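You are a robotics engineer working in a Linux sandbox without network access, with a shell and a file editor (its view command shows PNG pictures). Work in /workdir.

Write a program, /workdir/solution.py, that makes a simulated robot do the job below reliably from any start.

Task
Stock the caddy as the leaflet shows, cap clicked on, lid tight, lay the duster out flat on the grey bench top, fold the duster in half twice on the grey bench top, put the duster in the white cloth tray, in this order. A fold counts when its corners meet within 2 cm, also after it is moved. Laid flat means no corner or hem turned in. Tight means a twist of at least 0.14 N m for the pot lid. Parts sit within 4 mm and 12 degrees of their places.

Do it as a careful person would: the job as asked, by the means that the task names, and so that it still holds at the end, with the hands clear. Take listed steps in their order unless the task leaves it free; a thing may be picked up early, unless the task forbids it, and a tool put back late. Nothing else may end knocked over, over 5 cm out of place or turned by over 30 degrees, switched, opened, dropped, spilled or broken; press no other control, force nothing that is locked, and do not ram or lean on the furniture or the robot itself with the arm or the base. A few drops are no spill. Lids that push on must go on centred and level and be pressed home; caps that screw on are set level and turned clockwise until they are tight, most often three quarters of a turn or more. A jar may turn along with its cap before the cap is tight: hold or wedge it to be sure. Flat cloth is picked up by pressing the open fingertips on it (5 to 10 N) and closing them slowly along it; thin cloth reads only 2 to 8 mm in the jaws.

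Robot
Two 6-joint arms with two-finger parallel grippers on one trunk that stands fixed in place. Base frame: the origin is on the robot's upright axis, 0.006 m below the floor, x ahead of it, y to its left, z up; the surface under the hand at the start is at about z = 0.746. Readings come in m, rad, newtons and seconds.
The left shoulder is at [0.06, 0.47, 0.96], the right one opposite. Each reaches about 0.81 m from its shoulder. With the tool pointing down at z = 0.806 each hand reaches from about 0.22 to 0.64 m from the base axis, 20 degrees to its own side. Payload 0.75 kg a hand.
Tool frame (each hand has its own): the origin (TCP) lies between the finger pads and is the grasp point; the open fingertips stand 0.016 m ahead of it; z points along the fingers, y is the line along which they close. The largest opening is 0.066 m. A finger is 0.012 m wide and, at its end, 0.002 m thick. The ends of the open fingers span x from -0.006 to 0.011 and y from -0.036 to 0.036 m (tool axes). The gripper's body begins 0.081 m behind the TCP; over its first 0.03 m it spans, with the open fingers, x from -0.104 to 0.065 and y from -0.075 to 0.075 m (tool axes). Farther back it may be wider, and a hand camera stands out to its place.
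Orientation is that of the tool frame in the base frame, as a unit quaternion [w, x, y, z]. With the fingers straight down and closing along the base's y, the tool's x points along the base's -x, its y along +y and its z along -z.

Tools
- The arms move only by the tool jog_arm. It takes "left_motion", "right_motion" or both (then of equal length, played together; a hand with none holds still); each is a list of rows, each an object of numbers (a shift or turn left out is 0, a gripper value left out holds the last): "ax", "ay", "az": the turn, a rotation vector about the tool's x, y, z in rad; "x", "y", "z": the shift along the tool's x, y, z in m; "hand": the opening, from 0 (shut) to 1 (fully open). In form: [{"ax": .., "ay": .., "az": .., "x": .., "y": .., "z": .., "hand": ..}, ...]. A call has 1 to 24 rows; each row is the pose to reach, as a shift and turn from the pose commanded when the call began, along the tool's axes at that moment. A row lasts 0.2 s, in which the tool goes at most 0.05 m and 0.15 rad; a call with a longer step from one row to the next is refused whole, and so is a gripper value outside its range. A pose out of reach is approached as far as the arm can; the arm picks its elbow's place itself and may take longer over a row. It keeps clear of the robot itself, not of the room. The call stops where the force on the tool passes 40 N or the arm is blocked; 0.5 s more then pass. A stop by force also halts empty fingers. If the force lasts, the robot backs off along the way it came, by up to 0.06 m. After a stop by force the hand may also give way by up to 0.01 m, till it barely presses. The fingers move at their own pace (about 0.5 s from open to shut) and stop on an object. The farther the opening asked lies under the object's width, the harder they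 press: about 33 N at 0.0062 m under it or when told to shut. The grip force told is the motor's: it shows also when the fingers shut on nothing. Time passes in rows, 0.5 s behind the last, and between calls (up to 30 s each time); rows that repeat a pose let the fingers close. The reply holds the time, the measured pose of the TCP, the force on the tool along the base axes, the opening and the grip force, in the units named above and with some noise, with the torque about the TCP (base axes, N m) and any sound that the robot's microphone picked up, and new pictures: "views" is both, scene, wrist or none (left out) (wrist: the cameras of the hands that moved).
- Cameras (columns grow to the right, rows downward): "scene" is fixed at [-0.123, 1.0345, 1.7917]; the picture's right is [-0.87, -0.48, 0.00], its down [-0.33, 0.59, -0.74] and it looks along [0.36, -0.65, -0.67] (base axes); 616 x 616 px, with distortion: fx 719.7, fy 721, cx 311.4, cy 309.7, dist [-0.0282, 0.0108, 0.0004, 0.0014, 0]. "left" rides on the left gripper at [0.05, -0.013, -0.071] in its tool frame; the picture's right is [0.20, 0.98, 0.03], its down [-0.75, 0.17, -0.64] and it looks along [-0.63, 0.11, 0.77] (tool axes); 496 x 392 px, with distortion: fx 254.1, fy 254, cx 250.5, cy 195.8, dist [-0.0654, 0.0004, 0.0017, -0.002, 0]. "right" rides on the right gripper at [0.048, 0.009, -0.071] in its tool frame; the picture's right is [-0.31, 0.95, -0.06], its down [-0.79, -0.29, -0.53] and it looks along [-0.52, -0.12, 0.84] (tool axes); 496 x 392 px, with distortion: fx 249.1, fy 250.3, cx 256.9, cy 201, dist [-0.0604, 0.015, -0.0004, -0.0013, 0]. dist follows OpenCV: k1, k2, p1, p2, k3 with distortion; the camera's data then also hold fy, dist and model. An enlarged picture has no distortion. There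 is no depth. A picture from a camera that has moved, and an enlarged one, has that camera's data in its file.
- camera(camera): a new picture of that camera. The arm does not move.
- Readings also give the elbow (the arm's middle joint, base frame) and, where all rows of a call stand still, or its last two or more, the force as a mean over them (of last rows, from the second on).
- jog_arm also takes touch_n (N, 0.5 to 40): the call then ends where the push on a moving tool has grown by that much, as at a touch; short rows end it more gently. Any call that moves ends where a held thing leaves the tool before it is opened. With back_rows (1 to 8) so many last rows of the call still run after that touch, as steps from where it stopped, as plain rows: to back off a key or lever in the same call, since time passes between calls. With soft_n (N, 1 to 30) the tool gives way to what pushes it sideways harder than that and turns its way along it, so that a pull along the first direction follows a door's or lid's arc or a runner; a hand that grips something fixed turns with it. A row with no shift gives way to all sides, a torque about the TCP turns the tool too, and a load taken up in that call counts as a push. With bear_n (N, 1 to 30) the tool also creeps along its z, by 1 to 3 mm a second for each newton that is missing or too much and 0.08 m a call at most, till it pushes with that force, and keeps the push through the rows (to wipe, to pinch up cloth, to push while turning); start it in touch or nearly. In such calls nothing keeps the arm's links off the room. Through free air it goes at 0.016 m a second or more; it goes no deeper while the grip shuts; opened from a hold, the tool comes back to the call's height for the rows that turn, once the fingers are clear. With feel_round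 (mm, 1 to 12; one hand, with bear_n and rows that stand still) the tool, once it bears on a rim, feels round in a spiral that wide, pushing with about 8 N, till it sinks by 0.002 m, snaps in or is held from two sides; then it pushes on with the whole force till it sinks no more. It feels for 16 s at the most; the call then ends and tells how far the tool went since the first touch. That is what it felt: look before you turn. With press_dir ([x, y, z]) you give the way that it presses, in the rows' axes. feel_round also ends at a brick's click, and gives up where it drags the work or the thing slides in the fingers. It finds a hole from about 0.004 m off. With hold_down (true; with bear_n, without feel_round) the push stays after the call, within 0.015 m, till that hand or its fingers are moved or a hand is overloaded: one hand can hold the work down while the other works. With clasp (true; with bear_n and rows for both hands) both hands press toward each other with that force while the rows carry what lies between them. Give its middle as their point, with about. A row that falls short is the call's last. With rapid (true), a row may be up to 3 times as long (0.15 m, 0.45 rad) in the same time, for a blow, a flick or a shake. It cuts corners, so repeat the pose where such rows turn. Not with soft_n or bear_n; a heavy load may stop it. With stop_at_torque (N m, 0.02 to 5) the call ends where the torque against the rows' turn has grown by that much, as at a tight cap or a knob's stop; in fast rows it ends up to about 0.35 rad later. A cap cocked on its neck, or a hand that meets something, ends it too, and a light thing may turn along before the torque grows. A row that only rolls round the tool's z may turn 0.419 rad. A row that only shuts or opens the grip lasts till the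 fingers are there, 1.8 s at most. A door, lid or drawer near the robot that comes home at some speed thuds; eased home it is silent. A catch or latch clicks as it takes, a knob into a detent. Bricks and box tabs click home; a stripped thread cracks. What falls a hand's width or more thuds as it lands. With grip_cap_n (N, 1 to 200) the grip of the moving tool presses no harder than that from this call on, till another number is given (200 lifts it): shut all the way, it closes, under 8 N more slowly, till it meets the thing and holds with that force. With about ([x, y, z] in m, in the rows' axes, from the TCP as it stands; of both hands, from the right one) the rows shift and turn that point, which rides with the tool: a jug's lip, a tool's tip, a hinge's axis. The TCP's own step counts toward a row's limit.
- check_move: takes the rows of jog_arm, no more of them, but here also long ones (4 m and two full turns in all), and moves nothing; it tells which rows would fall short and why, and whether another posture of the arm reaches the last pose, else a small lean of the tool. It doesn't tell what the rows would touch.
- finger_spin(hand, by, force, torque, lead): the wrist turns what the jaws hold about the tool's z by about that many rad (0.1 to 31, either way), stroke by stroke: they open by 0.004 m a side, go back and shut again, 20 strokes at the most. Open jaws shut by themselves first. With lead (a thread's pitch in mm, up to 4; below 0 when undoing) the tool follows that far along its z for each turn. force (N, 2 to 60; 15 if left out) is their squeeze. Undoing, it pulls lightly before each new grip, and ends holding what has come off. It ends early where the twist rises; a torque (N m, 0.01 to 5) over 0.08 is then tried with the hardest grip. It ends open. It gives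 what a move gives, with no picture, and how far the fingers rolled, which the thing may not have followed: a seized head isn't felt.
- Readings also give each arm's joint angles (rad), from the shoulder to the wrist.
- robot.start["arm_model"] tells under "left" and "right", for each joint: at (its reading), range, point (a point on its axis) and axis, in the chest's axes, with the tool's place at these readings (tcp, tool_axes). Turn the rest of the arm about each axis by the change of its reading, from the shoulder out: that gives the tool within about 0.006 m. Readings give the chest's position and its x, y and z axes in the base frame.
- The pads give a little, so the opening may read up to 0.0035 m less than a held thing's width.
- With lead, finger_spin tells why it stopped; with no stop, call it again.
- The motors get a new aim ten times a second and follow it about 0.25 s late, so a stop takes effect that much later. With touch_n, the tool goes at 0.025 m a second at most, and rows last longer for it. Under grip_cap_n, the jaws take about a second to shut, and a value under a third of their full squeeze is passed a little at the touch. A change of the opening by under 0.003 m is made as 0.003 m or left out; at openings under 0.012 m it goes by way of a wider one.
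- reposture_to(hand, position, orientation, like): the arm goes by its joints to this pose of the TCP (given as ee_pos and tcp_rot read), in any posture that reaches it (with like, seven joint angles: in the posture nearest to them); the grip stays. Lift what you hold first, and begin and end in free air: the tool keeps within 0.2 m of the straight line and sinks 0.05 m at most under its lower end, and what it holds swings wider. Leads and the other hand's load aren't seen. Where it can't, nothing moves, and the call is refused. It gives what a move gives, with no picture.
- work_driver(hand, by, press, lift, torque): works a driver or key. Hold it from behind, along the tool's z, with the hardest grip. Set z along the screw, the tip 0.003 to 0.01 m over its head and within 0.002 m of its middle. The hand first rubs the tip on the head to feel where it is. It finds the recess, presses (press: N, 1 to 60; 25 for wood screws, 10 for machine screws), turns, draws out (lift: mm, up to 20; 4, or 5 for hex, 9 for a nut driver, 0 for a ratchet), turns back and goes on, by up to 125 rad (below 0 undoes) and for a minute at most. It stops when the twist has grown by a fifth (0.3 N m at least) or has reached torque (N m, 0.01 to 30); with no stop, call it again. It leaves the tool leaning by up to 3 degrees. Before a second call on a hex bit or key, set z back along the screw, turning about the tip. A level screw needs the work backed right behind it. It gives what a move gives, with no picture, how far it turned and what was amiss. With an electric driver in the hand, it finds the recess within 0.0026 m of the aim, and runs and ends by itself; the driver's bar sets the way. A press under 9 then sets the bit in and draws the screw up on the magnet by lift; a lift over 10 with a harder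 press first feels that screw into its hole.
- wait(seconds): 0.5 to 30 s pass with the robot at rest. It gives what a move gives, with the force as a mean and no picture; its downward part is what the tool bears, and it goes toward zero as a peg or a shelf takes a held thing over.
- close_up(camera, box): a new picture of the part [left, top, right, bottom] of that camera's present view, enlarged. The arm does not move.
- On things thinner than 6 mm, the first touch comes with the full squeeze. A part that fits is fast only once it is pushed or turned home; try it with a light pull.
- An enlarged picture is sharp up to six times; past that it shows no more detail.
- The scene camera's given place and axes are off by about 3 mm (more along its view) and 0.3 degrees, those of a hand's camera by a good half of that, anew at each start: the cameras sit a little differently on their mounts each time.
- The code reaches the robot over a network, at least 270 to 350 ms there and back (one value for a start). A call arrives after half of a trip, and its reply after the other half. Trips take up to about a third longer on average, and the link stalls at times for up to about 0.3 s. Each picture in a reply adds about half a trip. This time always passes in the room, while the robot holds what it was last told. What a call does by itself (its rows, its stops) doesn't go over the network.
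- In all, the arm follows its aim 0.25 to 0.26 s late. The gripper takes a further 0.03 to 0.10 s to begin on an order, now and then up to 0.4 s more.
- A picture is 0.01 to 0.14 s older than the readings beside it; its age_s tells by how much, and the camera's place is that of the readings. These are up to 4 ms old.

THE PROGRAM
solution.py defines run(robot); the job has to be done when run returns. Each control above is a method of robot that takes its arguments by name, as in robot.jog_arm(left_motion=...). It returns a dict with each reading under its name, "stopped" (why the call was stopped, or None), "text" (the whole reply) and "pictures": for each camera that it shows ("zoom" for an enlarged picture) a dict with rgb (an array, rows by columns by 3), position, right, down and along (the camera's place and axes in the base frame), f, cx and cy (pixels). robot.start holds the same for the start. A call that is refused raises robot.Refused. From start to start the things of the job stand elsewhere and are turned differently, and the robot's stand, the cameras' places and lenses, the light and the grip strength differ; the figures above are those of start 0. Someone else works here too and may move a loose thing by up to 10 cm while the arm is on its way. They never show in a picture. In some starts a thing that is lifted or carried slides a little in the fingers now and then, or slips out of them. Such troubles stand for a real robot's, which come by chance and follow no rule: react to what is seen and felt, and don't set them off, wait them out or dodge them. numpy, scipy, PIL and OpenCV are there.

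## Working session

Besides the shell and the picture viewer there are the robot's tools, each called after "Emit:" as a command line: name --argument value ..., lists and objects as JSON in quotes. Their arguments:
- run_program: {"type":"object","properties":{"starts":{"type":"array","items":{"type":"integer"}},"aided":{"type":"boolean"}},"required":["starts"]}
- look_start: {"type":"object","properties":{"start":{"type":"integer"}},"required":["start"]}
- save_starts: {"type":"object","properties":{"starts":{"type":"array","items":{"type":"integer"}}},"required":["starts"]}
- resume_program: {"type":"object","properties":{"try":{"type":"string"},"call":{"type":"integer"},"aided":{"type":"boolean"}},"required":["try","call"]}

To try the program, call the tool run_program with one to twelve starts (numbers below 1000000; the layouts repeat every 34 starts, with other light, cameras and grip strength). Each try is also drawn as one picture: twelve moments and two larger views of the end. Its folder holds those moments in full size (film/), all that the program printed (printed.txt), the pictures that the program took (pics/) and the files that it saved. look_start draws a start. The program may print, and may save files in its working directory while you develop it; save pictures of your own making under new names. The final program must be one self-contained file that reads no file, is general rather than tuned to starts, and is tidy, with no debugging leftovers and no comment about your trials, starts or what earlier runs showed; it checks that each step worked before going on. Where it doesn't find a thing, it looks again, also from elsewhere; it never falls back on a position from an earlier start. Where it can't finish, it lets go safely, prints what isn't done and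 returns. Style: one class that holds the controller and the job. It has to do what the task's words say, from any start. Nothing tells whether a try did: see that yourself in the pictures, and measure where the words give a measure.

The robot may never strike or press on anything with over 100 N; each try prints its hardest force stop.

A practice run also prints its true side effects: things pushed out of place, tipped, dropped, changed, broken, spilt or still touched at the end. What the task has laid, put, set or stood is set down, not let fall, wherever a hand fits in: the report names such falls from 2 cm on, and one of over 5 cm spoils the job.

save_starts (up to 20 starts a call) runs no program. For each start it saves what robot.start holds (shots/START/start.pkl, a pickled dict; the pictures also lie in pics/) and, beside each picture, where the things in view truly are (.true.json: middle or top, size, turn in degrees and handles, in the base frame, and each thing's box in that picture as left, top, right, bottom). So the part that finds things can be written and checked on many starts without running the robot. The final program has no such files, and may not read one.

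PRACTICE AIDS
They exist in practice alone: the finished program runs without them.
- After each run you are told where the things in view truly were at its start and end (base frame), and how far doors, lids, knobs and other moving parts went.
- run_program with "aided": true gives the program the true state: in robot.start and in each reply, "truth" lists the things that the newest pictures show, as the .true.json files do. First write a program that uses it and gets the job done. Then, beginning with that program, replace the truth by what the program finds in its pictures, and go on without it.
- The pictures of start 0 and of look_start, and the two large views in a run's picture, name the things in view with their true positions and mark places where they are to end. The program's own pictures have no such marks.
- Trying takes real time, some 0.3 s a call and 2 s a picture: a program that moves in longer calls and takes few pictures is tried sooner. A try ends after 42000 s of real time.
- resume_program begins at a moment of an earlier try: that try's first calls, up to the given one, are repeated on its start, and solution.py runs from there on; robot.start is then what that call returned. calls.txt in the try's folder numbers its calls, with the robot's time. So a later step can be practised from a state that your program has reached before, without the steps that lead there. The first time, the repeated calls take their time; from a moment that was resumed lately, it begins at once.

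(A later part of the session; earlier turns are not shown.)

View /workdir/tmp/o.png

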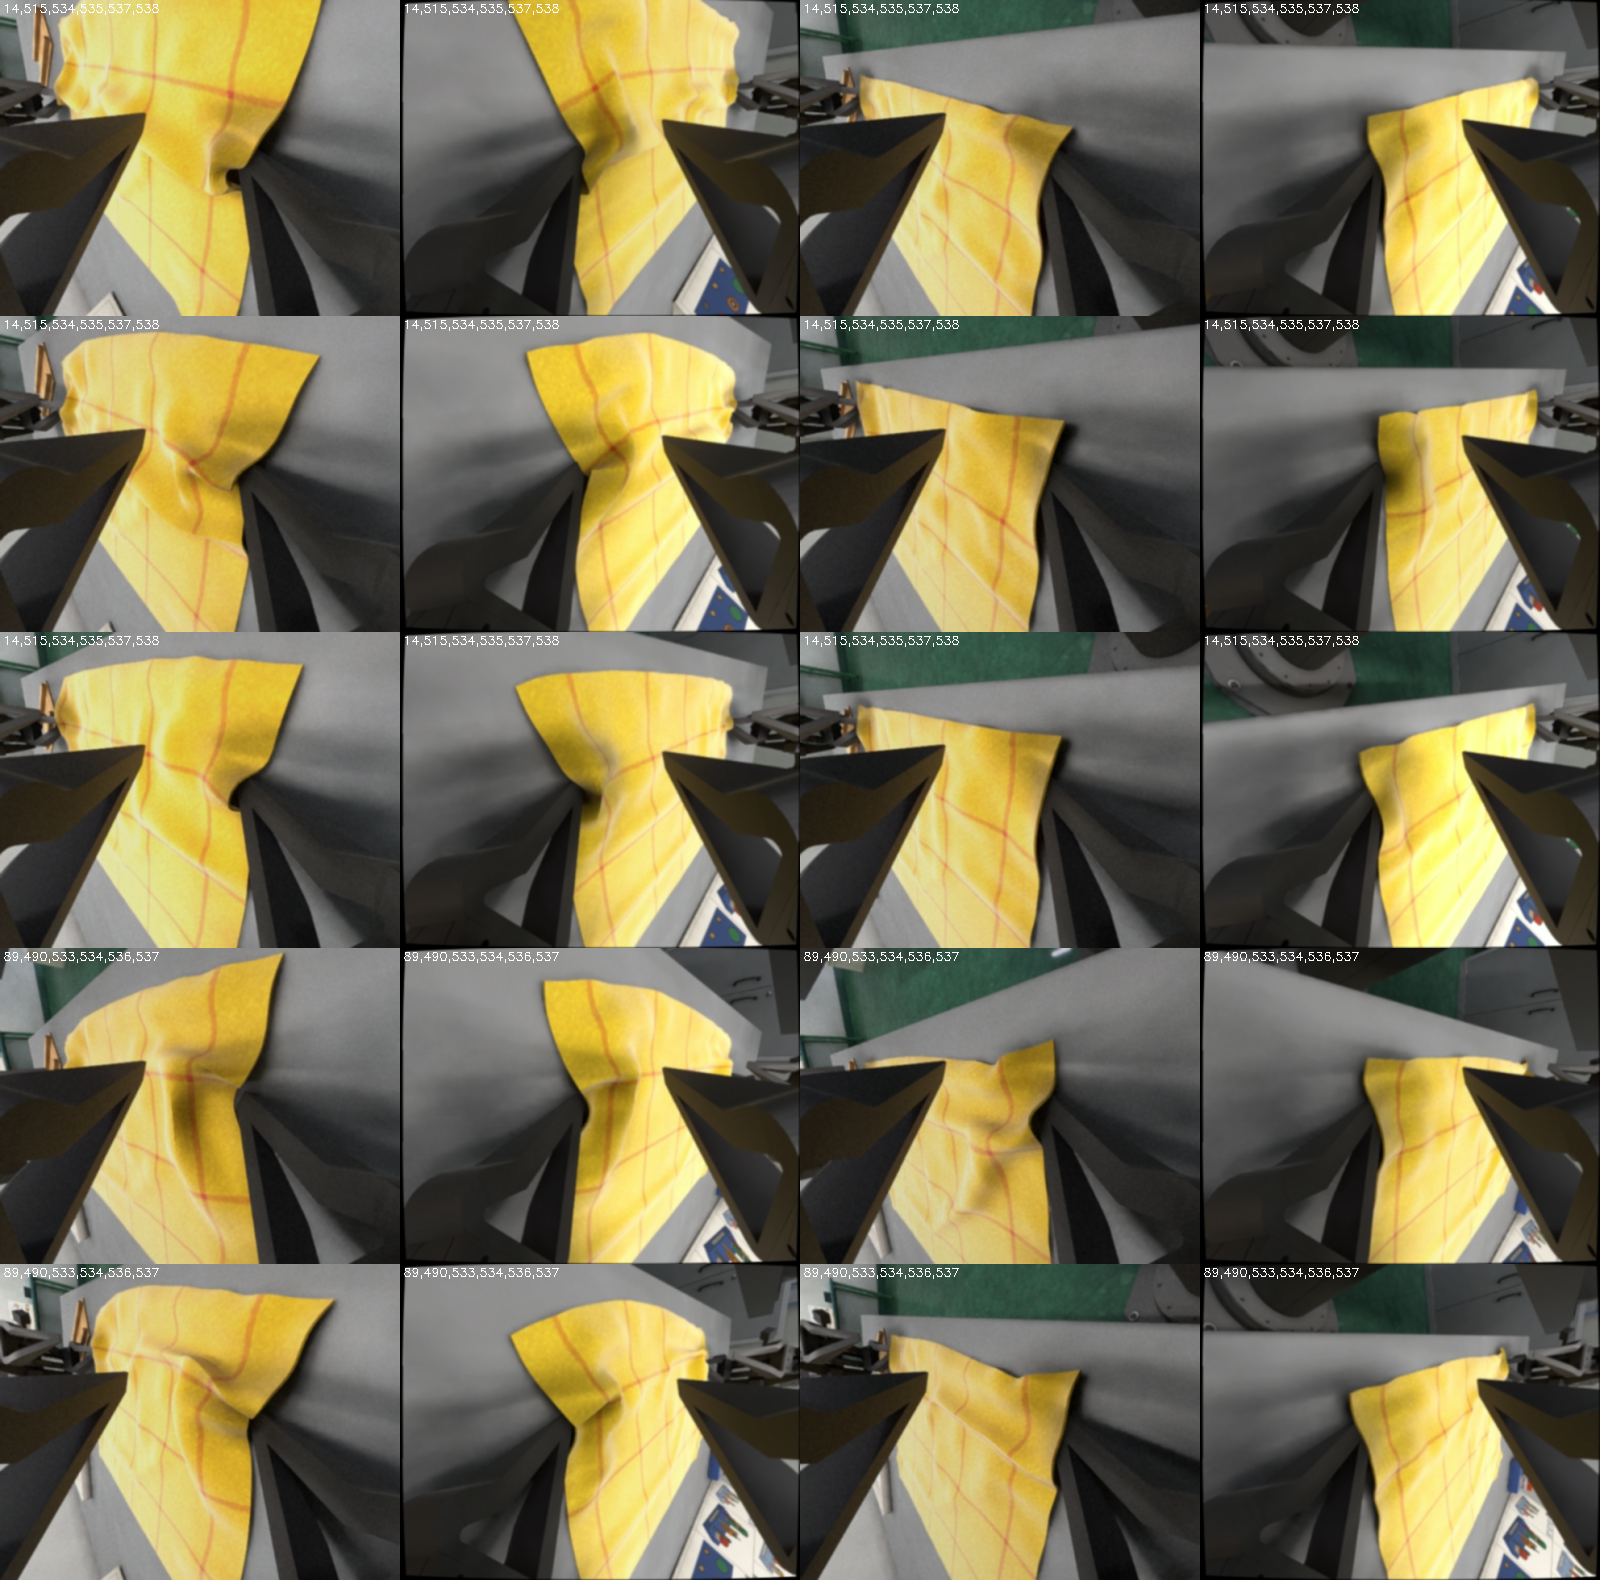

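```bash
cd /workdir && export PYTHONPATH=$PYTHONPATH:. && python - <<'EOF'
s=open('tmp/r3.py').read();s=s[:s.index("def experiment(j):")]
t=open('tmp/r2.py').read();t=t[t.index("    j.check_hold(HANDS)"):]
s+='''def experiment(j):
    v=next_variant();frame,box,corners=grip(j,**v['g']);s1,t1=v['g'].get('s1',0),v['g'].get('t1',.8)
'''+t
open('tmp/r4.py','w').write(s)
EOF
cat > tmp/queue.txt <<'EOF'
g=dict(at=.11,gap=.036,back=.01,t0=.65,W=.06,s1=.1),least=[0,.7,.45,.8,1.0],away=[(.02,.01),(.04,.06)]
g=dict(at=.13,gap=.036,back=.006,t0=.65,W=.06,s1=.1),least=[0,1.1,.9,1.2,1.45],away=[(.022,.004),(.026,.06)]
EOF
python build.py tmp/r4.py
```

```text
unused: {'work'} set()
```

Emit:
resume_program --try "096_start57" --call 472 --aided true

```text
start 57: the program ran to its end; ended at 962 s after 42 calls; force stops 0; side effects: none; picture: runs/102_start57/film.png
truly, at the start (base frame, m): care caddy middle [0.552, 0.241, 0.747], turned -105.0 degrees; spray can middle [0.53, 0.072, 0.783], turned 171.0 degrees; grease pot middle [0.322, 0.303, 0.758], turned -160.0 degrees; oil bottle middle [0.297, 0.017, 0.782], turned -89.0 degrees; wire brush middle [0.43, -0.414, 0.745], turned 42.0 degrees; brass rod middle [0.385, -0.414, 0.748], turned 42.0 degrees; polishing stone middle [0.332, -0.41, 0.738], turned 6.0 degrees; can cap middle [0.396, 0.013, 0.746], turned -72.0 degrees; pot lid middle [0.512, 0.389, 0.738], turned -11.0 degrees; duster middle [0.537, -0.112, 0.75], its own corners [[0.459, -0.037, 0.733], [0.445, -0.153, 0.736], [0.617, -0.122, 0.733], [0.621, -0.012, 0.739]], 27% lying open; grey bench top top [0.601, -0.057, 0.732], turned -84.0 degrees; white cloth tray top [0.704, -0.385, 0.736], turned -73.0 degrees; tool rest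 middle [0.373, -0.343, 0.738], turned -138.0 degrees
truly, at the end (base frame, m): care caddy middle [0.623, 0.381, 0.747], turned -102.0 degrees; spray can middle [0.655, 0.441, 0.79], turned -161.0 degrees; grease pot middle [0.627, 0.321, 0.765], turned 104.0 degrees; oil bottle middle [0.642, 0.382, 0.789], turned 28.0 degrees; wire brush middle [0.605, 0.45, 0.795], turned 167.0 degrees; brass rod middle [0.594, 0.393, 0.794], turned 125.0 degrees; polishing stone middle [0.579, 0.332, 0.789], turned -12.0 degrees; can cap middle [0.655, 0.441, 0.833], turned -31.0 degrees; pot lid middle [0.627, 0.321, 0.789], turned 48.0 degrees; duster middle [0.489, -0.017, 0.735], its own corners [[0.534, 0.165, 0.746], [0.576, -0.183, 0.733], [0.57, -0.19, 0.733], [0.533, 0.164, 0.733]], 51% lying open; grey bench top top [0.601, -0.057, 0.732], turned -84.0 degrees; white cloth tray top [0.704, -0.385, 0.736], turned -73.0 degrees; tool rest middle [0.375, -0.342, 0.738], turned -137.0 degrees; cloth tray middle [0.704, -0.385, 0.745], turned -73.0 degrees
```

Emit:
resume_program --try "096_start57" --call 472 --aided true

```text
start 57: the program ran to its end; ended at 961 s after 42 calls; force stops 0; side effects: none; picture: runs/103_start57/film.png
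truly, at the start (base frame, m): care caddy middle [0.552, 0.241, 0.747], turned -105.0 degrees; spray can middle [0.53, 0.072, 0.783], turned 171.0 degrees; grease pot middle [0.322, 0.303, 0.758], turned -160.0 degrees; oil bottle middle [0.297, 0.017, 0.782], turned -89.0 degrees; wire brush middle [0.43, -0.414, 0.745], turned 42.0 degrees; brass rod middle [0.385, -0.414, 0.748], turned 42.0 degrees; polishing stone middle [0.332, -0.41, 0.738], turned 6.0 degrees; can cap middle [0.396, 0.013, 0.746], turned -72.0 degrees; pot lid middle [0.512, 0.389, 0.738], turned -11.0 degrees; duster middle [0.537, -0.112, 0.75], its own corners [[0.459, -0.037, 0.733], [0.445, -0.153, 0.736], [0.617, -0.122, 0.733], [0.621, -0.012, 0.739]], 27% lying open; grey bench top top [0.601, -0.057, 0.732], turned -84.0 degrees; white cloth tray top [0.704, -0.385, 0.736], turned -73.0 degrees; tool rest middle [0.373, -0.343, 0.738], turned -138.0 degrees
truly, at the end (base frame, m): care caddy middle [0.623, 0.381, 0.747], turned -102.0 degrees; spray can middle [0.655, 0.441, 0.79], turned -161.0 degrees; grease pot middle [0.627, 0.321, 0.765], turned 104.0 degrees; oil bottle middle [0.642, 0.382, 0.789], turned 28.0 degrees; wire brush middle [0.605, 0.45, 0.795], turned 167.0 degrees; brass rod middle [0.594, 0.393, 0.794], turned 125.0 degrees; polishing stone middle [0.579, 0.332, 0.789], turned -12.0 degrees; can cap middle [0.655, 0.441, 0.833], turned -31.0 degrees; pot lid middle [0.627, 0.321, 0.789], turned 48.0 degrees; duster middle [0.492, -0.017, 0.735], its own corners [[0.53, 0.163, 0.737], [0.573, -0.183, 0.733], [0.564, -0.19, 0.733], [0.53, 0.164, 0.733]], 48% lying open; grey bench top top [0.601, -0.057, 0.732], turned -84.0 degrees; white cloth tray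 top [0.704, -0.385, 0.736], turned -73.0 degrees; tool rest middle [0.375, -0.342, 0.738], turned -137.0 degrees; cloth tray middle [0.704, -0.385, 0.745], turned -73.0 degrees
```

```bash
cd /workdir && cat runs/102*/notes.txt runs/103*/notes.txt | grep -v "SNAP right\|aim " | cut -c1-210
```

```text
STATE (np.float64(0.002871211209544239), -1799083658.0568879, '/workdir/runs/096_start57/state_472_seen.pkl')
VARIANT g=dict(at=.11,gap=.036,back=.01,t0=.65,W=.06,s1=.1),least=[0,.7,.45,.8,1.0],away=[(.02,.01),(.04,.06)]
[475 897.2] cloth area 1.006 sides [356. 272. 359. 276.] dent 6 | (0.99, 8) [[263, 132, 1], [308, -215, 6], [575, -189, 1], [535, 165, 1]] 
[487 922.0]    SNAP left [[277, 133, 1], [318, -210, 4], [574, -189, 1], [526, 165, 1]] 0.0598 236 [-1.8  2.   2.6] in
[490 925.9]    SNAP left [[261, 125, 1], [302, -209, 9], [574, -189, 1], [528, 165, 1]] 0.0598 244 [ 3.  -0.9 -4.4] slid
[492 929.5] GRIP left 0.0018 corner [-2.  7. 13.] in tool [ 20.   8. -16.]
[492 929.5] GRIP right 0.0018 corner [-1.  7. 18.] in tool [ 20.  -2. -18.]
[494 934.0]    SNAP up [[396, 138, 147], [440, -191, 147], [573, -188, 1], [532, 165, 1]] [0.0018, 0.0018] [120, 121]
[497 934.0] cloth track [2.02, 2.0] [532.96 167.72] [ 572.84 -189.46] 0.3594 [[396, 138, 147], [440, -191, 147], [573, -188, 1], [532, 165, 1]]
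[497 934.0] moved [ 0.    0.    9.66 -2.83  1.8   0.  ]
[499 939.2]    SNAP over [[487, 144, 106], [529, -181, 102], [573, -188, 1], [532, 165, 1]] [0.0018, 0.0018] [80, 79]
[500 939.2]    SNAP left [[487, 144, 105], [529, -181, 102], [573, -188, 1], [532, 165, 1]] 0.0018 309 [-3.   0.8  1.6]
[503 943.4]    SNAP down [[533, 149, 28], [573, -175, 25], [576, -187, 1], [534, 166, 1]] [0.0018, 0.0018] [11, 10]
[504 943.4]    SNAP left [[533, 149, 28], [573, -175, 25], [576, -187, 1], [534, 166, 1]] 0.0018 277 [-4.7  1.4  3.7] [-1.74 -2.71  1.82] [0.43 0.86 1.39 0.78 0.83 2.9 ]
[507 946.6]    SNAP left [[533, 156, 30], [577, -177, 18], [574, -185, 2], [534, 165, 1]] 0.0238 261 [ 0.2  0.  -2.8]
[510 950.3]    SNAP released [[535, 166, 14], [579, -182, 1], [573, -189, 1], [534, 165, 1]] [0.0238, 0.0238] [71, 69]
[514 960.4] cloth area 0.519 sides [363. 140. 362. 139.] dent 7 | (0.51, 15) [[535, 166, 14], [579, -182, 1], [573, -189, 1], [534, 165, 1]] ('GAP', [13, 9, 351, 356, 357, 349])
STATE (np.float64(0.002871211209544239), -1799083658.0568879, '/workdir/runs/096_start57/state_472_seen.pkl')
VARIANT g=dict(at=.13,gap=.036,back=.006,t0=.65,W=.06,s1=.1),least=[0,1.1,.9,1.2,1.45],away=[(.022,.004),(.026,.06)]
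[475 897.0] cloth area 1.006 sides [356. 272. 359. 276.] dent 5 | (0.99, 8) [[263, 132, 1], [308, -215, 6], [575, -189, 1], [535, 165, 1]] 
[487 922.0]    SNAP left [[276, 131, 1], [324, -214, 6], [575, -188, 1], [526, 166, 1]] 0.0605 236 [-3.2  1.9  2.8] in
[490 926.5]    SNAP left [[262, 125, 1], [304, -211, 11], [576, -188, 1], [528, 166, 1]] 0.0605 245 [ 3.  -1.4 -3.7] slid
[492 930.2] GRIP left 0.0018 corner [-0.  7. 12.] in tool [ 19.  10. -15.]
[492 930.2] GRIP right 0.0018 corner [ 2.  7. 22.] in tool [ 18.   1. -21.]
[494 934.7]    SNAP up [[399, 123, 151], [441, -181, 151], [574, -186, 1], [531, 166, 1]] [0.0018, 0.0018] [124, 123]
[497 934.7] cloth track [2.12, 2.18] [529.82 168.8 ] [ 573.87 -187.36] 0.3589 [[399, 123, 151], [441, -181, 151], [574, -186, 1], [531, 166, 1]]
[497 934.7] moved [ 0.    0.   21.04 -3.67  3.39  0.  ]
[499 939.9]    SNAP over [[487, 132, 103], [528, -170, 105], [574, -186, 1], [531, 166, 1]] [0.0018, 0.0018] [80, 80]
[500 939.9]    SNAP left [[487, 132, 103], [528, -170, 105], [574, -186, 1], [531, 166, 1]] 0.0018 238 [-3.4  1.1  0.4]
[503 944.1]    SNAP down [[522, 132, 29], [564, -156, 33], [572, -184, 2], [538, 167, 1]] [0.0018, 0.0018] [11, 9]
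[504 944.1]    SNAP left [[522, 132, 29], [564, -156, 33], [572, -184, 2], [538, 167, 1]] 0.0018 193 [-4.6  1.   4.1] [-2.35 -5.1   2.38] [0.58 0.92 1.13 0.13 1.06 2.89]
[507 947.2]    SNAP left [[510, 143, 37], [568, -166, 29], [569, -183, 1], [532, 162, 1]] 0.0238 188 [ 7.5 -4.8 -2.5]
[510 951.0]    SNAP released [[531, 164, 5], [576, -182, 1], [567, -189, 1], [531, 165, 1]] [0.0238, 0.0234] [68, 64]
[514 959.6] cloth area 0.485 sides [359. 137. 363. 125.] dent 9 | (0.48, 16) [[531, 164, 5], [576, -182, 1], [567, -189, 1], [531, 165, 1]] ('GAP', [4, 11, 348, 355, 354, 349])
```

```bash
cd /workdir && export PYTHONPATH=$PYTHONPATH:. && python tmp/show.py 4 400 102_start57:494,503,510,f514 103_start57:494,503,510,f514
```

```text
(no output)
```

View /workdir/tmp/o.png

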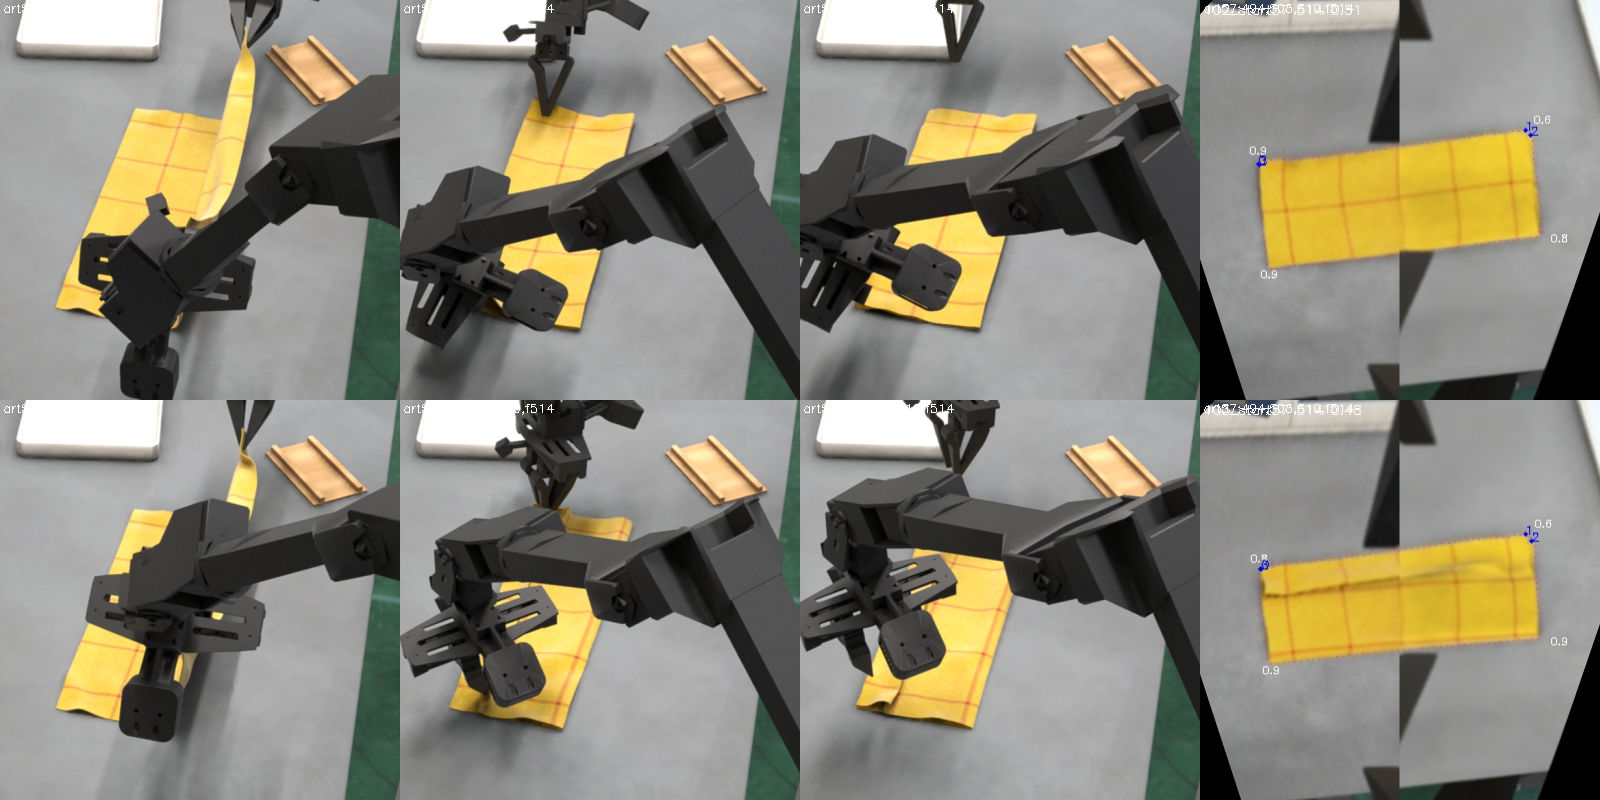

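```bash
cd /workdir && cp -r src src_bak_103 && export PYTHONPATH=$PYTHONPATH:. && cat dev/ed.py && python dev/show.py ease rim_box rim_of match_pattern outlook hover look
```

```text
def sub(f,a,b,n=1):
    f='/workdir/src/'+f if '/' not in f else f
    s=open(f).read();assert a in s,(f,a);open(f,'w').write(s.replace(a,b,n))
def put(f,name,text):
    """replace the function or method `name` by text"""
    import re
    f='/workdir/src/'+f if '/' not in f else f
    s=open(f).read();m=re.search(r'^( *)(@staticmethod\n *)?def '+name+r'\(',s,re.M);assert m,(f,name)
    e=re.compile(r'\n+(?= {0,%d}\S)'%len(m[1])).search(s,m.end())
    open(f,'w').write(s[:m.start()]+text.strip('\n')+(s[e.start():] if e else '\n'))
    def ease(self, hand, tool, width, skip, load=None, rises=(0.02, 0.045, 0.075), least=0.0005):
        """How good a pose is that is reached from above: the more, the better; None if it won't do."""
        q = self.posture(hand, tool)
        if joint_room(q) < -0.07 or carry(tool, hand_points(width))[:, 2].min() < self.level - 0.003:
            return None
        way = [q] + [self.posture(hand, shifted(tool, rise * UP)) for rise in rises]
        room = min(map(joint_room, way))
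        gap = min(self.clearance(hand, p, width, (*skip, "bench", "duster"), load) for p in way)
        if gap < least or room < -0.07 or np.abs(way[-1] - q).max() > 0.8:
            return None
        return (min(gap, 0.015) * 50 + min(room, 0.2) + 15 * min(room, 0.0) - 0.08 * (abs(q[3]) + abs(q[5]))
                - 2 * max(0.0, 0.95 - q[2]))
def rim_box(rim):
    """The four-sided figure whose sides run along most of a rim, anticlockwise, a long side first."""
    box = np.c_[cv2.boxPoints(cv2.minAreaRect(rim[:, :2].astype(np.float32))), np.full(4, rim[0, 2])]
    box = box[::1 if ring_area(box) > 0 else -1]
    nearest = segment_gap(rim[:, None], box, np.roll(box, -1, 0)).argmin(1)
    lines = []
    for side in range(4):
        points = np.vstack([rim[nearest == side], box[side], box[(side + 1) % 4]])
        dx, dy, x, y = cv2.fitLine(1000 * points[:, :2].astype(np.float32), cv2.DIST_HUBER, 0, 0.01, 0.001).ravel()
        lines.append([dy, -dx, (dx * y - dy * x) / 1000])
    meets = np.cross(np.roll(lines, 1, 0), lines)
    box[:, :2] = meets[:, :2] / meets[:, 2:]
    return np.roll(box, int(length(box[1] - box[0]) < length(box[2] - box[1])), 0)
def rim_of(share, grid):
    """The rim of the largest patch in a map of a level grid, if it is large enough for the duster."""
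    mask = (cv2.GaussianBlur(share, (0, 0), 1) > 0.5).astype(np.uint8)
    mask = cv2.morphologyEx(cv2.morphologyEx(mask, cv2.MORPH_CLOSE, np.ones((5, 5))), cv2.MORPH_OPEN, np.ones((3, 3)))
    contour = max(cv2.findContours(mask, cv2.RETR_EXTERNAL, cv2.CHAIN_APPROX_NONE)[0], key=cv2.contourArea, default=None)
    if contour is None or cv2.contourArea(contour) < 3000:
        return None
    return even_ring(ndimage.gaussian_filter1d(grid[contour[:, 0, 1], contour[:, 0, 0]], 1, axis=0, mode="wrap"))
def match_pattern(chart, grid, pattern, half, yaws, allowed=True):
    """For each yaw the best place of a level pattern in a chart: (score, pose), the best first."""
    local = level_grid(np.zeros(3), half, grid[0, 1, 0] - grid[0, 0, 0])
    found = []
    for yaw in yaws:
        x, y, _ = np.moveaxis(local @ about_z(yaw), -1, 0)
        weights = pattern(x, y).astype(np.float32)
        score = cv2.filter2D(chart.astype(np.float32), -1, weights / weights[weights > 0].sum(),
                             borderType=cv2.BORDER_CONSTANT)
        best = np.unravel_index((score + 9 * allowed).argmax(), score.shape)
        found.append((score[best], pose(about_z(yaw), grid[best])))
    return sorted(found, key=lambda entry: -entry[0])
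    def outlook(self, hand, target, distance, yaw=0.0):
        """A posture from which a hand's camera sees a place as nearly from above as the arm allows, or None."""
        way = bearing(target - SHOULDER[hand])
        for lean in np.arange(0, 1.3, 0.1):
            q = self.posture(hand, self.viewing_pose(hand, target, pointing_down(way + yaw, lean, way),
                                                     distance * (1 + 0.4 * lean)))
            if joint_room(q) > 0.05 and self.clearance(hand, q) > 0.03:
                return q
        return None
    def hover(self, hand, target, distance, yaw=0.0):
        q = self.outlook(hand, target, distance, yaw)
        if q is not None:
            self.travel(hand, q, OPENING)
        return q is not None
    def look(self, camera, points=None, margin=6):
        """A new view of a camera: all of it, or enlarged on some points."""
        if points is None:
            picture = self.call("camera", camera=camera)["pictures"][camera]
        else:
            size = np.array(self.wide[camera]["rgb"].shape[1::-1])
            pixels = np.clip(self.wide_pixels(camera, points), 0, size)
            half = np.clip(np.ptp(pixels, axis=0) / 2 + margin, size / 12, size / 2 - 1)
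            middle = np.clip((pixels.min(0) + pixels.max(0)) / 2, half, size - 1 - half)
            box = [int(value) for value in np.r_[middle - half, middle + half]]
            picture = self.call("close_up", camera=camera, box=box)["pictures"]["zoom"]
        grey = self.grey[camera, points is not None]
        if camera == "scene":
            return make_view(picture, self.scene_frame, grey)
        tool = camera_pose(picture) @ inverse(self.told_mount[camera])
        self.q[camera] = self.sharpen(camera, self.q[camera], tool)
        return make_view(picture, self.camera_frame(camera), grey)
```

```bash
cd /workdir && export PYTHONPATH=$PYTHONPATH:. && cat > tmp/e5.py <<'EOF'
from dev.ed import *
import re
H='10_head.py';L='70_cloth.py'
def drop(f,name):
    put(f,name,'@@DROP');p='/workdir/src/'+f;s=open(p).read();open(p,'w').write(s.replace('@@DROP\n\n',''))
for n in ('straighten_strip','fold_lengthwise','arch_stance'): drop(L,n)
sub(H,'''SIDE_DEPTH = {"left": 0.022, "right": 0.016}
''','''# The stops of a hand that comes from the duster's side: the place of its lower fingertip (from a corner along that side,
# inward and up), its opening, how far it points ahead and down, and how far it has turned over.
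ENTRY = np.array([(*spot, 0.06, -0.3, 0.65, 0.0) for spot in [
    (0.085, -0.027, 0.033), (0.085, -0.017, 0.007), (0.085, -0.012, 0.003), (0.085, 0.022, 0.003), (0.072, 0.022, 0.002),
    (END_INSET, 0.018, 0.002)]])
SHUTTING = np.linspace(ENTRY[-1], (*ENTRY[-1, :3], 0.0, 0.05, 0.9, 0.0), 8)
LEAVING = np.array([(0.0, 0.0, 0.0, 0.0), (0.0, 0.0, 0.0, 0.014), (0.0, 0.0, 0.0, 0.024), (0.0, -0.02, 0.01, 0.024),
                    (0.0, -0.04, 0.06, 0.024)]) @ np.eye(4, 7)
''')
sub(H,'HEM_INSET, END_INSET = 0.03, 0.023','HEM_INSET, END_INSET = 0.03, 0.02')
put(L,'fling','''
    def fling(self, line, span, depth, swing_path):
        """Swing the hanging duster, so that its lower hem lands on the far side of the site from a line, its edge leading."""
        rows = [self.hem_poses(line, span, depth - 0.024 + lead, depth + rise, 1, -0.15) for lead, rise in swing_path]
        self.sweep(rows[:1], 0.02)
        self.follow(self.joint_rows(rows[1:]), touching=True, rapid=True)
        self.snap('flung', self.site[:3, 3], (0.36, 0.4, 0.1))  #D
''')
sub(L,"self.fling(line, span, depth, depth - 0.024, 1, SWING","self.fling(line, span, depth, SWING")
sub(L,"""    def spread(self, rim):""","""    def spread(self, rim, widths):""")
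sub(L,"grips = self.reach_hem(rim, DUSTER_SIZE[:2]) if self.hangs","grips = self.reach_hem(rim, widths) if self.hangs")
put(L,'track','''
    def corners_of(self, rim, side):
        """The corners at the near (-1) or far (1) end of an oblong rim, as frames whose x leads away from the robot."""
        axes, box = self.frame_of(rim, EX)[:3, :3], rim_box(rim)
        return {hand: pose(axes, box[(box @ axes @ [side, -SENSE[hand], 0]).argmax()]) for hand in HANDS}

    def track(self, corners):
        """Where the duster's far corners have got to."""
        area = np.vstack([carry(corner, box_corners((0.24, 0.14, 0))) for corner in corners.values()])
        views, found = [self.look("scene", area), *map(self.look, HANDS)], {}
        for hand, corner in corners.items():
            def pattern(x, y):
                out, far = np.maximum(x, -SENSE[hand] * y), np.maximum(np.abs(x), np.abs(y))
                return -np.clip(out / 0.001, -1, 1) * (np.abs(out) < 0.009) * (far < 0.045)

            grid = level_grid(carry(corner, 0.002 * UP), 0.09, 0.001)
            score, frame = match_pattern(self.cloth_chart(views, grid), grid, pattern, 0.05, bearing(corner[:, 0]) + np.arange(-3, 4) * 0.07,
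                                         length(grid - corner[:3, 3]) < 0.04)[0]
            found[hand] = shifted(corner, flat((frame - corner)[:3, 3]) * (score > 0.7))
            self.note('cloth track', hand, score, frame[:2, 3] * 1000, (frame - corner)[:2, 3] * 1000, self.own())  #D
        return found
''')
put(L,'side_holds','''
    def side_hold(self, hand, corner, stop, steeper):
        """The pose of fingertips at a stop beside a corner, if the hand points down by so much more."""
        (along, inward, height, width, slant, slope, angle), sense = stop, SENSE[hand]
        way = heading(sense * (np.pi / 2 - slant))
        rotation = (about_y(angle) @ turn(0.85 * np.cos(angle) * np.cross(UP, way))
                    @ np.column_stack([sense * np.cross(UP, way), sense * UP, way]))
        rotation = turn((slope + steeper + np.arcsin(rotation[2, 2])) * unit(np.cross(UP, rotation[:, 2]))) @ rotation
        spot = [along, sense * (inward + 0.01 * steeper * ramp(angle, 0, 0.8)), height]
        tips = corner @ pose(rotation, spot) @ pose(np.eye(3), np.sign(np.cos(angle)) * sense * width / 2 * EY)
        overturned = wrap(self.postures({hand: tips})[hand][5] - 2.89)
        return tips @ pose(about_z(-sense * overturned * (0 < overturned < 1.2)), 0)

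    def side_room(self, hand, corner, stop):
        """How much room a hand has at a stop beside a corner, and how much steeper it has to be for that."""
        options = []
        for steeper in np.arange(6) * 0.1:
            q = self.postures({hand: self.side_hold(hand, corner, stop, steeper)})[hand]
            options.append((min(self.clearance(hand, q, round(stop[3], 3), ("duster", "bench")), joint_room(q) + 0.12), steeper))
            if options[-1][0] > 0.012:
                break
        return max(options)

    def side_path(self, corners, stops):
        """The stances of hands that go through some stops beside their corners and keep clear of the other things."""
        paths = [[self.side_hold(hand, corner, stop, steeper) for stop, steeper in
                  zip(stops, ndimage.maximum_filter1d([self.side_room(hand, corner, stop)[1] for stop in stops], 3))]
                 for hand, corner in corners.items()]
        return [dict(zip(corners, poses)) for poses in zip(*paths)]

    def side_stroke(self, corners, stops):
        """Open or shut the hands as they go through some stops."""
        stops = np.vstack([stops, stops[-1]])
        self.press(self.side_path(corners, stops), stops[:, 3], 0.0)

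    def arc(self):
        """The stops of hands that turn the duster's near end over for its next fold."""
        angles, half = np.linspace(0, np.pi, 13), DUSTER_SIZE[self.folds] / 2
        stops = np.tile(SHUTTING[-1], (13, 1))
        stops[:, 0] = half - (half - END_INSET) * np.cos(angles)
        stops[:, 2] += (0.002 + 0.002 * self.folds) * angles + (half - END_INSET) * (0.81 * np.sin(angles) + 0.2 * np.sin(angles) ** 4)
        stops[:, 5], stops[:, 6] = np.interp(angles, angles[::3], (0.9, 0.7, 0.45, 0.8, 1.0)), angles
        return stops

    def can_fold(self, corners, most=0.5):
        """Whether both hands have room to fold the duster by some near corners, being steeper by so much at most."""
        return all(room > 0.004 and steeper <= most for stop in [*self.arc()[-1] + LEAVING[3:], *ENTRY, *self.arc()]
                   for hand, corner in corners.items() for room, steeper in [self.side_room(hand, corner, stop)])
''')
put(L,'folding_place','''
    def folding_place(self, start):
        """The place nearest to a start where the once folded duster lies end on and leaves both hands room."""
        size, options = np.array([DUSTER_SIZE[1], DUSTER_SIZE[0] / 2, 0]), []
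        for x, y, yaw in itertools.product(np.arange(0.405, 0.52, 0.015), np.arange(-7, 8) * 0.025, np.arange(-3, 4) * 0.15):
            frame = pose(about_z(yaw), [x, y, self.level])
            rim = carry(frame, even_ring(box_corners(size)[:4], 0.034))
            room = min(self.bench_margin(rim).min() + 0.012,
                       *(distance_to(name, place, rim).min() for name, place in self.place.items() if name != "duster"))
            reach = max(length(flat(carry(frame, size * [0.5, -0.5 * SENSE[hand], 0]) - SHOULDER[hand])) for hand in HANDS)
            if room > 0.006:
                options.append((5 * min(room, 0.03) - 3 * reach - length(frame[:3, 3] - start) - 0.1 * abs(yaw), frame))
        options.sort(key=lambda option: -option[0])
        for (doubt, most), (_, frame) in itertools.product(((0.02, 0.15), (0.01, 0.35), (0.0, 0.5)), options[:150]):
            if self.can_fold({hand: frame @ pose(np.eye(3), (size / 2 + doubt * EY) * [-1, -SENSE[hand], 0]) for hand in HANDS}, most):
                self.note('folding place', most, frame[:2, 3], bearing(frame[:, 0]))  #D
                return frame
        raise RuntimeError("there is no room for the second fold")
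''')
put(L,'take_sides','''
    def raise_rucks(self, rim, corners):
        """Push up a ruck in each side of the duster; gives how each hand's own camera sees the duster shifted."""
        outward = {hand: -corner[:3, 0] for hand, corner in corners.items()}
        pair = self.pair_up({hand: self.stances(hand, carry(corner, [0.13, 0.014 * SENSE[hand], 0]), corner[:3, 0])
                             for hand, corner in corners.items()})
        if not pair:
            raise RuntimeError("the duster's sides are out of reach")
        stances, gap = self.take_aim(pair[1], rim), 0.036 - 0.005 * (self.pulls % 3)
        self.touch_down(self.raised(stances, 0.0, outward, OPENING / 2), OPENING)
        self.stroke(stances, np.r_[OPENING, OPENING, np.linspace(OPENING, gap, 6), gap], 4.5, outward)
        self.sweep([self.raised(stances, 0.06, outward, gap / 2)], 0.015, touching=False)
        return {hand: tips @ inverse(pair[1][hand]) for hand, tips in stances.items()}

    def take_sides(self, corners):
        """Put a finger under each ruck, slide it along to the corner and shut the hand there."""
        entry = self.side_path(corners, ENTRY)
        self.hover_over(entry[0], ENTRY[0, 3])
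        self.sweep(entry[1:2], 0.012, touching=False)
        self.sweep(entry[2:4], 0.007)
        for hand in HANDS: self.peek(hand, 'in')  #D
        self.sweep(entry[4:], 0.008)
        for hand in HANDS: self.peek(hand, 'slid')  #D
        self.side_stroke(corners, SHUTTING)

    def let_go(self, corners, stop):
        """Open the hands at a stop and draw them out to the sides."""
        self.side_stroke(corners, stop + LEAVING[:3])
        self.sweep(self.side_path(corners, stop + LEAVING[3:]), 0.012, touching=False)
''')
put(L,'overhang','''
    def overhang(self, hand, corner):
        """How far the duster's end stands out beyond the fingers that hold it near a corner."""
        ahead = np.arange(-0.045, 0.012, 0.001)
        grid = carry(corner, ahead[:, None, None] * EX + np.outer(np.arange(0.018, 0.04, 0.002), SENSE[hand] * EY) + 0.005 * UP)
        covered = np.median(self.cloth_chart([self.look(hand)], grid), 1) > 0.3
        return carry(inverse(corner), self.tips(hand)[:3, 3])[0] - (ahead[covered.argmax()] if covered.any() else 0.0)
''')
put(L,'fold_across','''
    def fold(self, rim):
        """Take the duster's near end from both sides and turn it over onto the far end."""
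        aims, arc = self.raise_rucks(rim, self.corners_of(rim, -1)), self.arc()
        near = {hand: aims[hand] @ corner for hand, corner in self.corners_of(rim, -1).items()}
        self.pulls += 1
        self.take_sides(near)
        ends = {hand: self.overhang(hand, near[hand]) for hand in HANDS}
        for hand in HANDS: self.note('GRIP', hand, self.width(hand), ends[hand], self.in_tool(hand))  #D
        for done, lifted in ((0, 2), (2, 6)):
            self.sweep(self.side_path(near, arc[done + 1:lifted + 1]), 0.014)
            if not all(map(self.holds_cloth, HANDS)):
                self.note('NO HOLD', lifted)  #D
                self.sweep(self.side_path(near, arc[lifted - 1::-1]), 0.014)
                return self.let_go(near, arc[0])
        far = {hand: aims[hand] @ corner @ pose(np.eye(3), -(arc[-1, 0] + ends[hand]) * EX)
               for hand, corner in self.track(self.corners_of(rim, 1)).items()}
        self.place["duster"] = between(*far.values(), 0.5) @ pose(about_z(np.pi / (2 - self.folds)), 0.75 * DUSTER_SIZE[self.folds] * EX)
        self.folds, self.pulls = self.folds + 1, 0
        self.sweep(self.side_path(far, arc[7:]), 0.013)
        self.snap('down', self.place["duster"][:3, 3], (0.3, 0.38, 0.1)); self.note('steeper', [[round(self.side_room(h, far[h], s)[1] * 10) for s in arc] for h in HANDS])  #D
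        self.let_go(far, arc[-1])
''')
put(L,'fold_duster','''
    def fold_duster(self):
        """Lay the duster out flat and fold it twice; each look at it tells what is to be done next."""
        for _ in range(30):
            rim = self.see_duster()
            self.mark('seen')  #D
            folds = next((folds for folds in range(self.folds + 1) if self.lies_square(rim, folds)), None)
            if folds is None:
                self.spread(rim, DUSTER_SIZE[:2])
                continue
            self.folds, near = folds, self.corners_of(rim, -1)
            if folds == 2:
                return
            if (length((near["left"] - near["right"])[:, 3]) < 0.31) == folds and self.can_fold(near):
                self.fold(rim)
            elif folds:
                frame = self.frame_of(rim, self.place["duster"][:3, 0])
                self.swivel(rim, frame, self.folding_place(frame[:3, 3]))
            else:
                self.spread(rim, DUSTER_SIZE[1:2])
        raise RuntimeError("the duster is not folded")
''')
sub('/workdir/dev/harness.py',"    def snap(self,","""    def in_tool(self, h):
        o = self.own()
        if o: p = carry(inverse(self.tips(h)), np.array(o) / 1000 + self.level * UP); return (p[length(p) < .08] * 1000).round().astype(int).tolist()
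    def snap(self,""")
EOF
python tmp/e5.py; grep -n 'self.place\["duster"\] = line @ pose' src_bak_103/70_cloth.py
cat > tmp/r5.py <<'EOF'
MARKS=('seen',)
def experiment(j):
    j.fold_duster();j.mark('folded')
    j.put_away();j.mark('away')
EOF
python build.py tmp/r5.py
```

```text
548:        self.place["duster"] = line @ pose(about_z(-side * np.pi / 2), -side * DUSTER_SIZE[0] / 4 * EX)
DUPLICATE let_go
UNKNOWN in_tool
unused: {'work'} set()
ARGS let_go 1641
ARGS let_go 1895
```

```bash
cd /workdir && export PYTHONPATH=$PYTHONPATH:. && sed -i 's/def let_go(self, corners/def leave_sides(self, corners/; s/self.let_go(near/self.leave_sides(near/; s/self.let_go(far/self.leave_sides(far/; s/about_z(np.pi \/ (2 - self.folds))/about_z(-np.pi \/ (2 - self.folds))/' src/70_cloth.py && python build.py tmp/r5.py && cat > tmp/t6.py <<'EOF'
from tmp.lay4 import *
import time
last={int(r.split('start')[1])%34:r for r in RUNS}
for k,r in last.items():
    j=state(r,'site');j.folds=0;j.note=lambda *a:0
    near={h:j.site@pose(np.eye(3),[-.136,-.177*SENSE[h],0]) for h in HANDS}
    S=[*ENTRY,*j.arc(),*j.arc()[-1]+LEAVING[3:]]
    R={h:np.array([j.side_room(h,near[h],s) for s in S]) for h in HANDS}
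    t=time.time();j.folds=1
    try: f=j.folding_place(carry(j.site,.068*EX));f=(f[:2,3].round(2),round(bearing(f[:,0]),2))
    except Exception as e: f=e
    print(k,r,[(''.join(str(round(s*10)) for s in R[h][:,1]),int(R[h][:,0].min()*1e3)) for h in HANDS],*f,round(time.time()-t,1)) if isinstance(f,tuple) else print(k,r,f)
EOF
python tmp/t6.py
```

```text
UNKNOWN in_tool
unused: {'work'} set()
0 096_start34 there is no room for the second fold
1 095_start35 there is no room for the second fold
2 096_start36 [('555330244442312445450', 6), ('000000000000000000000', 13)] [0.42 0.  ] 0.0 0.3
3 095_start37 [('000000000000000000000', 15), ('000000000000000000000', 23)] [0.42 0.  ] 0.0 0.4
4 095_start38 [('000000000000300000000', 14), ('000000000000000000000', 17)] [0.44 0.  ] 0.0 0.4
5 096_start39 there is no room for the second fold
6 096_start40 there is no room for the second fold
7 085_start7 there is no room for the second fold
8 095_start42 [('000000000000000011120', 14), ('000000000000000000000', 51)] [0.42 0.  ] 0.0 0.3
10 096_start44 [('000000000000000012220', 12), ('033110000000000000000', 12)] [0.4 0. ] 0.0 2.2
11 095_start45 [('000000000000000002122', 13), ('044111000000000000000', 12)] [0.42 0.  ] 0.0 0.3
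12 093_start12 [('000000000000000000012', 13), ('001000000000000000000', 12)] [0.42 0.  ] 0.0 0.4
13 096_start47 [('000000000000000000012', 13), ('022210000000000000000', 12)] [0.42 0.  ] 0.0 0.4
14 096_start48 there is no room for the second fold
15 095_start49 [('000000000000000000000', 31), ('000000000000000000000', 17)] [0.4 0. ] 0.0 2.0
17 095_start51 there is no room for the second fold
18 095_start52 there is no room for the second fold
19 095_start53 there is no room for the second fold
20 095_start54 there is no room for the second fold
21 096_start55 [('000000000000000001221', 15), ('022110000000000000000', 13)] [0.42 0.  ] 0.0 1.2
22 096_start56 [('222100002343400010000', 12), ('000000000000000000000', 12)] [0.42 0.  ] 0.0 0.3
23 096_start57 there is no room for the second fold
24 096_start58 there is no room for the second fold
27 085_start27 there is no room for the second fold
28 093_start28 there is no room for the second fold
30 093_start30 there is no room for the second fold
32 093_start32 there is no room for the second fold
33 093_start33 there is no room for the second fold
```

Emit:
resume_program --try "096_start57" --call 472 --aided true

```text
start 57: the program ran to its end; ended at 957 s after 35 calls; force stops 0; side effects: none; picture: runs/104_start57/film.png
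truly, at the start (base frame, m): care caddy middle [0.552, 0.241, 0.747], turned -105.0 degrees; spray can middle [0.53, 0.072, 0.783], turned 171.0 degrees; grease pot middle [0.322, 0.303, 0.758], turned -160.0 degrees; oil bottle middle [0.297, 0.017, 0.782], turned -89.0 degrees; wire brush middle [0.43, -0.414, 0.745], turned 42.0 degrees; brass rod middle [0.385, -0.414, 0.748], turned 42.0 degrees; polishing stone middle [0.332, -0.41, 0.738], turned 6.0 degrees; can cap middle [0.396, 0.013, 0.746], turned -72.0 degrees; pot lid middle [0.512, 0.389, 0.738], turned -11.0 degrees; duster middle [0.537, -0.112, 0.75], its own corners [[0.459, -0.037, 0.733], [0.445, -0.153, 0.736], [0.617, -0.122, 0.733], [0.621, -0.012, 0.739]], 27% lying open; grey bench top top [0.601, -0.057, 0.732], turned -84.0 degrees; white cloth tray top [0.704, -0.385, 0.736], turned -73.0 degrees; tool rest middle [0.373, -0.343, 0.738], turned -138.0 degrees
truly, at the end (base frame, m): care caddy middle [0.623, 0.381, 0.747], turned -102.0 degrees; spray can middle [0.655, 0.441, 0.79], turned -161.0 degrees; grease pot middle [0.627, 0.321, 0.765], turned 104.0 degrees; oil bottle middle [0.642, 0.382, 0.789], turned 28.0 degrees; wire brush middle [0.605, 0.45, 0.795], turned 167.0 degrees; brass rod middle [0.594, 0.393, 0.794], turned 125.0 degrees; polishing stone middle [0.579, 0.332, 0.789], turned -12.0 degrees; can cap middle [0.655, 0.441, 0.833], turned -31.0 degrees; pot lid middle [0.627, 0.321, 0.789], turned 48.0 degrees; duster middle [0.491, -0.019, 0.735], its own corners [[0.545, 0.158, 0.733], [0.574, -0.188, 0.734], [0.572, -0.192, 0.733], [0.534, 0.163, 0.733]], 49% lying open; grey bench top top [0.601, -0.057, 0.732], turned -84.0 degrees; white cloth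 tray top [0.704, -0.385, 0.736], turned -73.0 degrees; tool rest middle [0.375, -0.342, 0.738], turned -137.0 degrees; cloth tray middle [0.704, -0.385, 0.745], turned -73.0 degrees
Traceback (most recent call last):
  File "solution.py", line 2999, in run
    try: experiment(job)
         ~~~~~~~~~~^^^^^
  File "solution.py", line 3012, in experiment
    j.fold_duster();j.mark('folded')
    ~~~~~~~~~~~~~^^
  File "solution.py", line 2681, in fold_duster
    self.swivel(rim, frame, self.folding_place(frame[:3, 3]))
                            ~~~~~~~~~~~~~~~~~~^^^^^^^^^^^^^^
  File "solution.py", line 2592, in folding_place
    raise RuntimeError("there is no room for the second fold")
RuntimeError: there is no room for the second fold
```

```bash
cd /workdir && cat runs/104*/notes.txt | grep -v "SNAP right\|aim " | cut -c1-210
```

```text
STATE (np.float64(0.002871211209544239), -1799083658.0568879, '/workdir/runs/096_start57/state_472_seen.pkl')
[475 897.0] cloth area 1.006 sides [356. 272. 359. 276.] dent 5 | (0.99, 8) [[263, 132, 1], [308, -215, 6], [575, -189, 1], [535, 165, 1]] 
[475 897.0] MARK seen real 4 cpu 2
[487 922.0]    SNAP left [[277, 131, 1], [330, -211, 4], [578, -188, 1], [527, 165, 1]] 0.0602 240 [-3.8  7.4  8. ] in
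[490 926.1]    SNAP left [[261, 122, 1], [306, -210, 12], [579, -187, 1], [525, 166, 1]] 0.0602 240 [ 3.4 -0.6 -2.6] slid
[494 929.8] GRIP left 0.0018 0.0208 [[24, 6, -11]]
[494 929.8] GRIP right 0.0018 0.0206 [[15, 1, -22]]
[499 936.4] cloth track left 2.0462 [530.24 169.36] [-7.  3.] [[400, 131, 150], [442, -197, 144], [577, -186, 1], [529, 167, 1]]
[499 936.4] cloth track right 2.1486 [ 577.43 -188.15] [3. 3.] [[400, 131, 150], [442, -197, 144], [577, -186, 1], [529, 167, 1]]
[501 942.3]    SNAP down [[534, 156, 17], [571, -177, 27], [578, -185, 1], [533, 168, 1]] [0.0018, 0.0018] [8, 8]
[501 942.3] steeper [[0, 0, 0, 0, 0, 0, 0, 0, 0, 0, 0, 0, 0], [0, 0, 0, 0, 0, 0, 0, 0, 0, 0, 0, 0, 0]]
[507 956.3] cloth area 0.518 sides [363. 140. 362. 138.] dent 8 | (0.49, 15) [[546, 159, 1], [577, -187, 2], [575, -191, 1], [535, 164, 1]] ('GAP', [12, 4, 347, 357, 351, 353])
[507 956.3] MARK seen real 120 cpu 3
[507 956.3] Traceback (most recent call last):
  File "solution.py", line 2999, in run
    try: experiment(job)
         ~~~~~~~~~~^^^^^
  File "solution.py", line 3012, in experiment
    j.fold_duster();j.mark('folded')
    ~~~~~~~~~~~~~^^
  File "solution.py", line 2681, in fold_duster
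    self.swivel(rim, frame, self.folding_place(frame[:3, 3]))
                            ~~~~~~~~~~~~~~~~~~^^^^^^^^^^^^^^
  File "solution.py", line 2592, in folding_place
    raise RuntimeError("there is no room for the second fold")
RuntimeError: there is no room for the second fold
```

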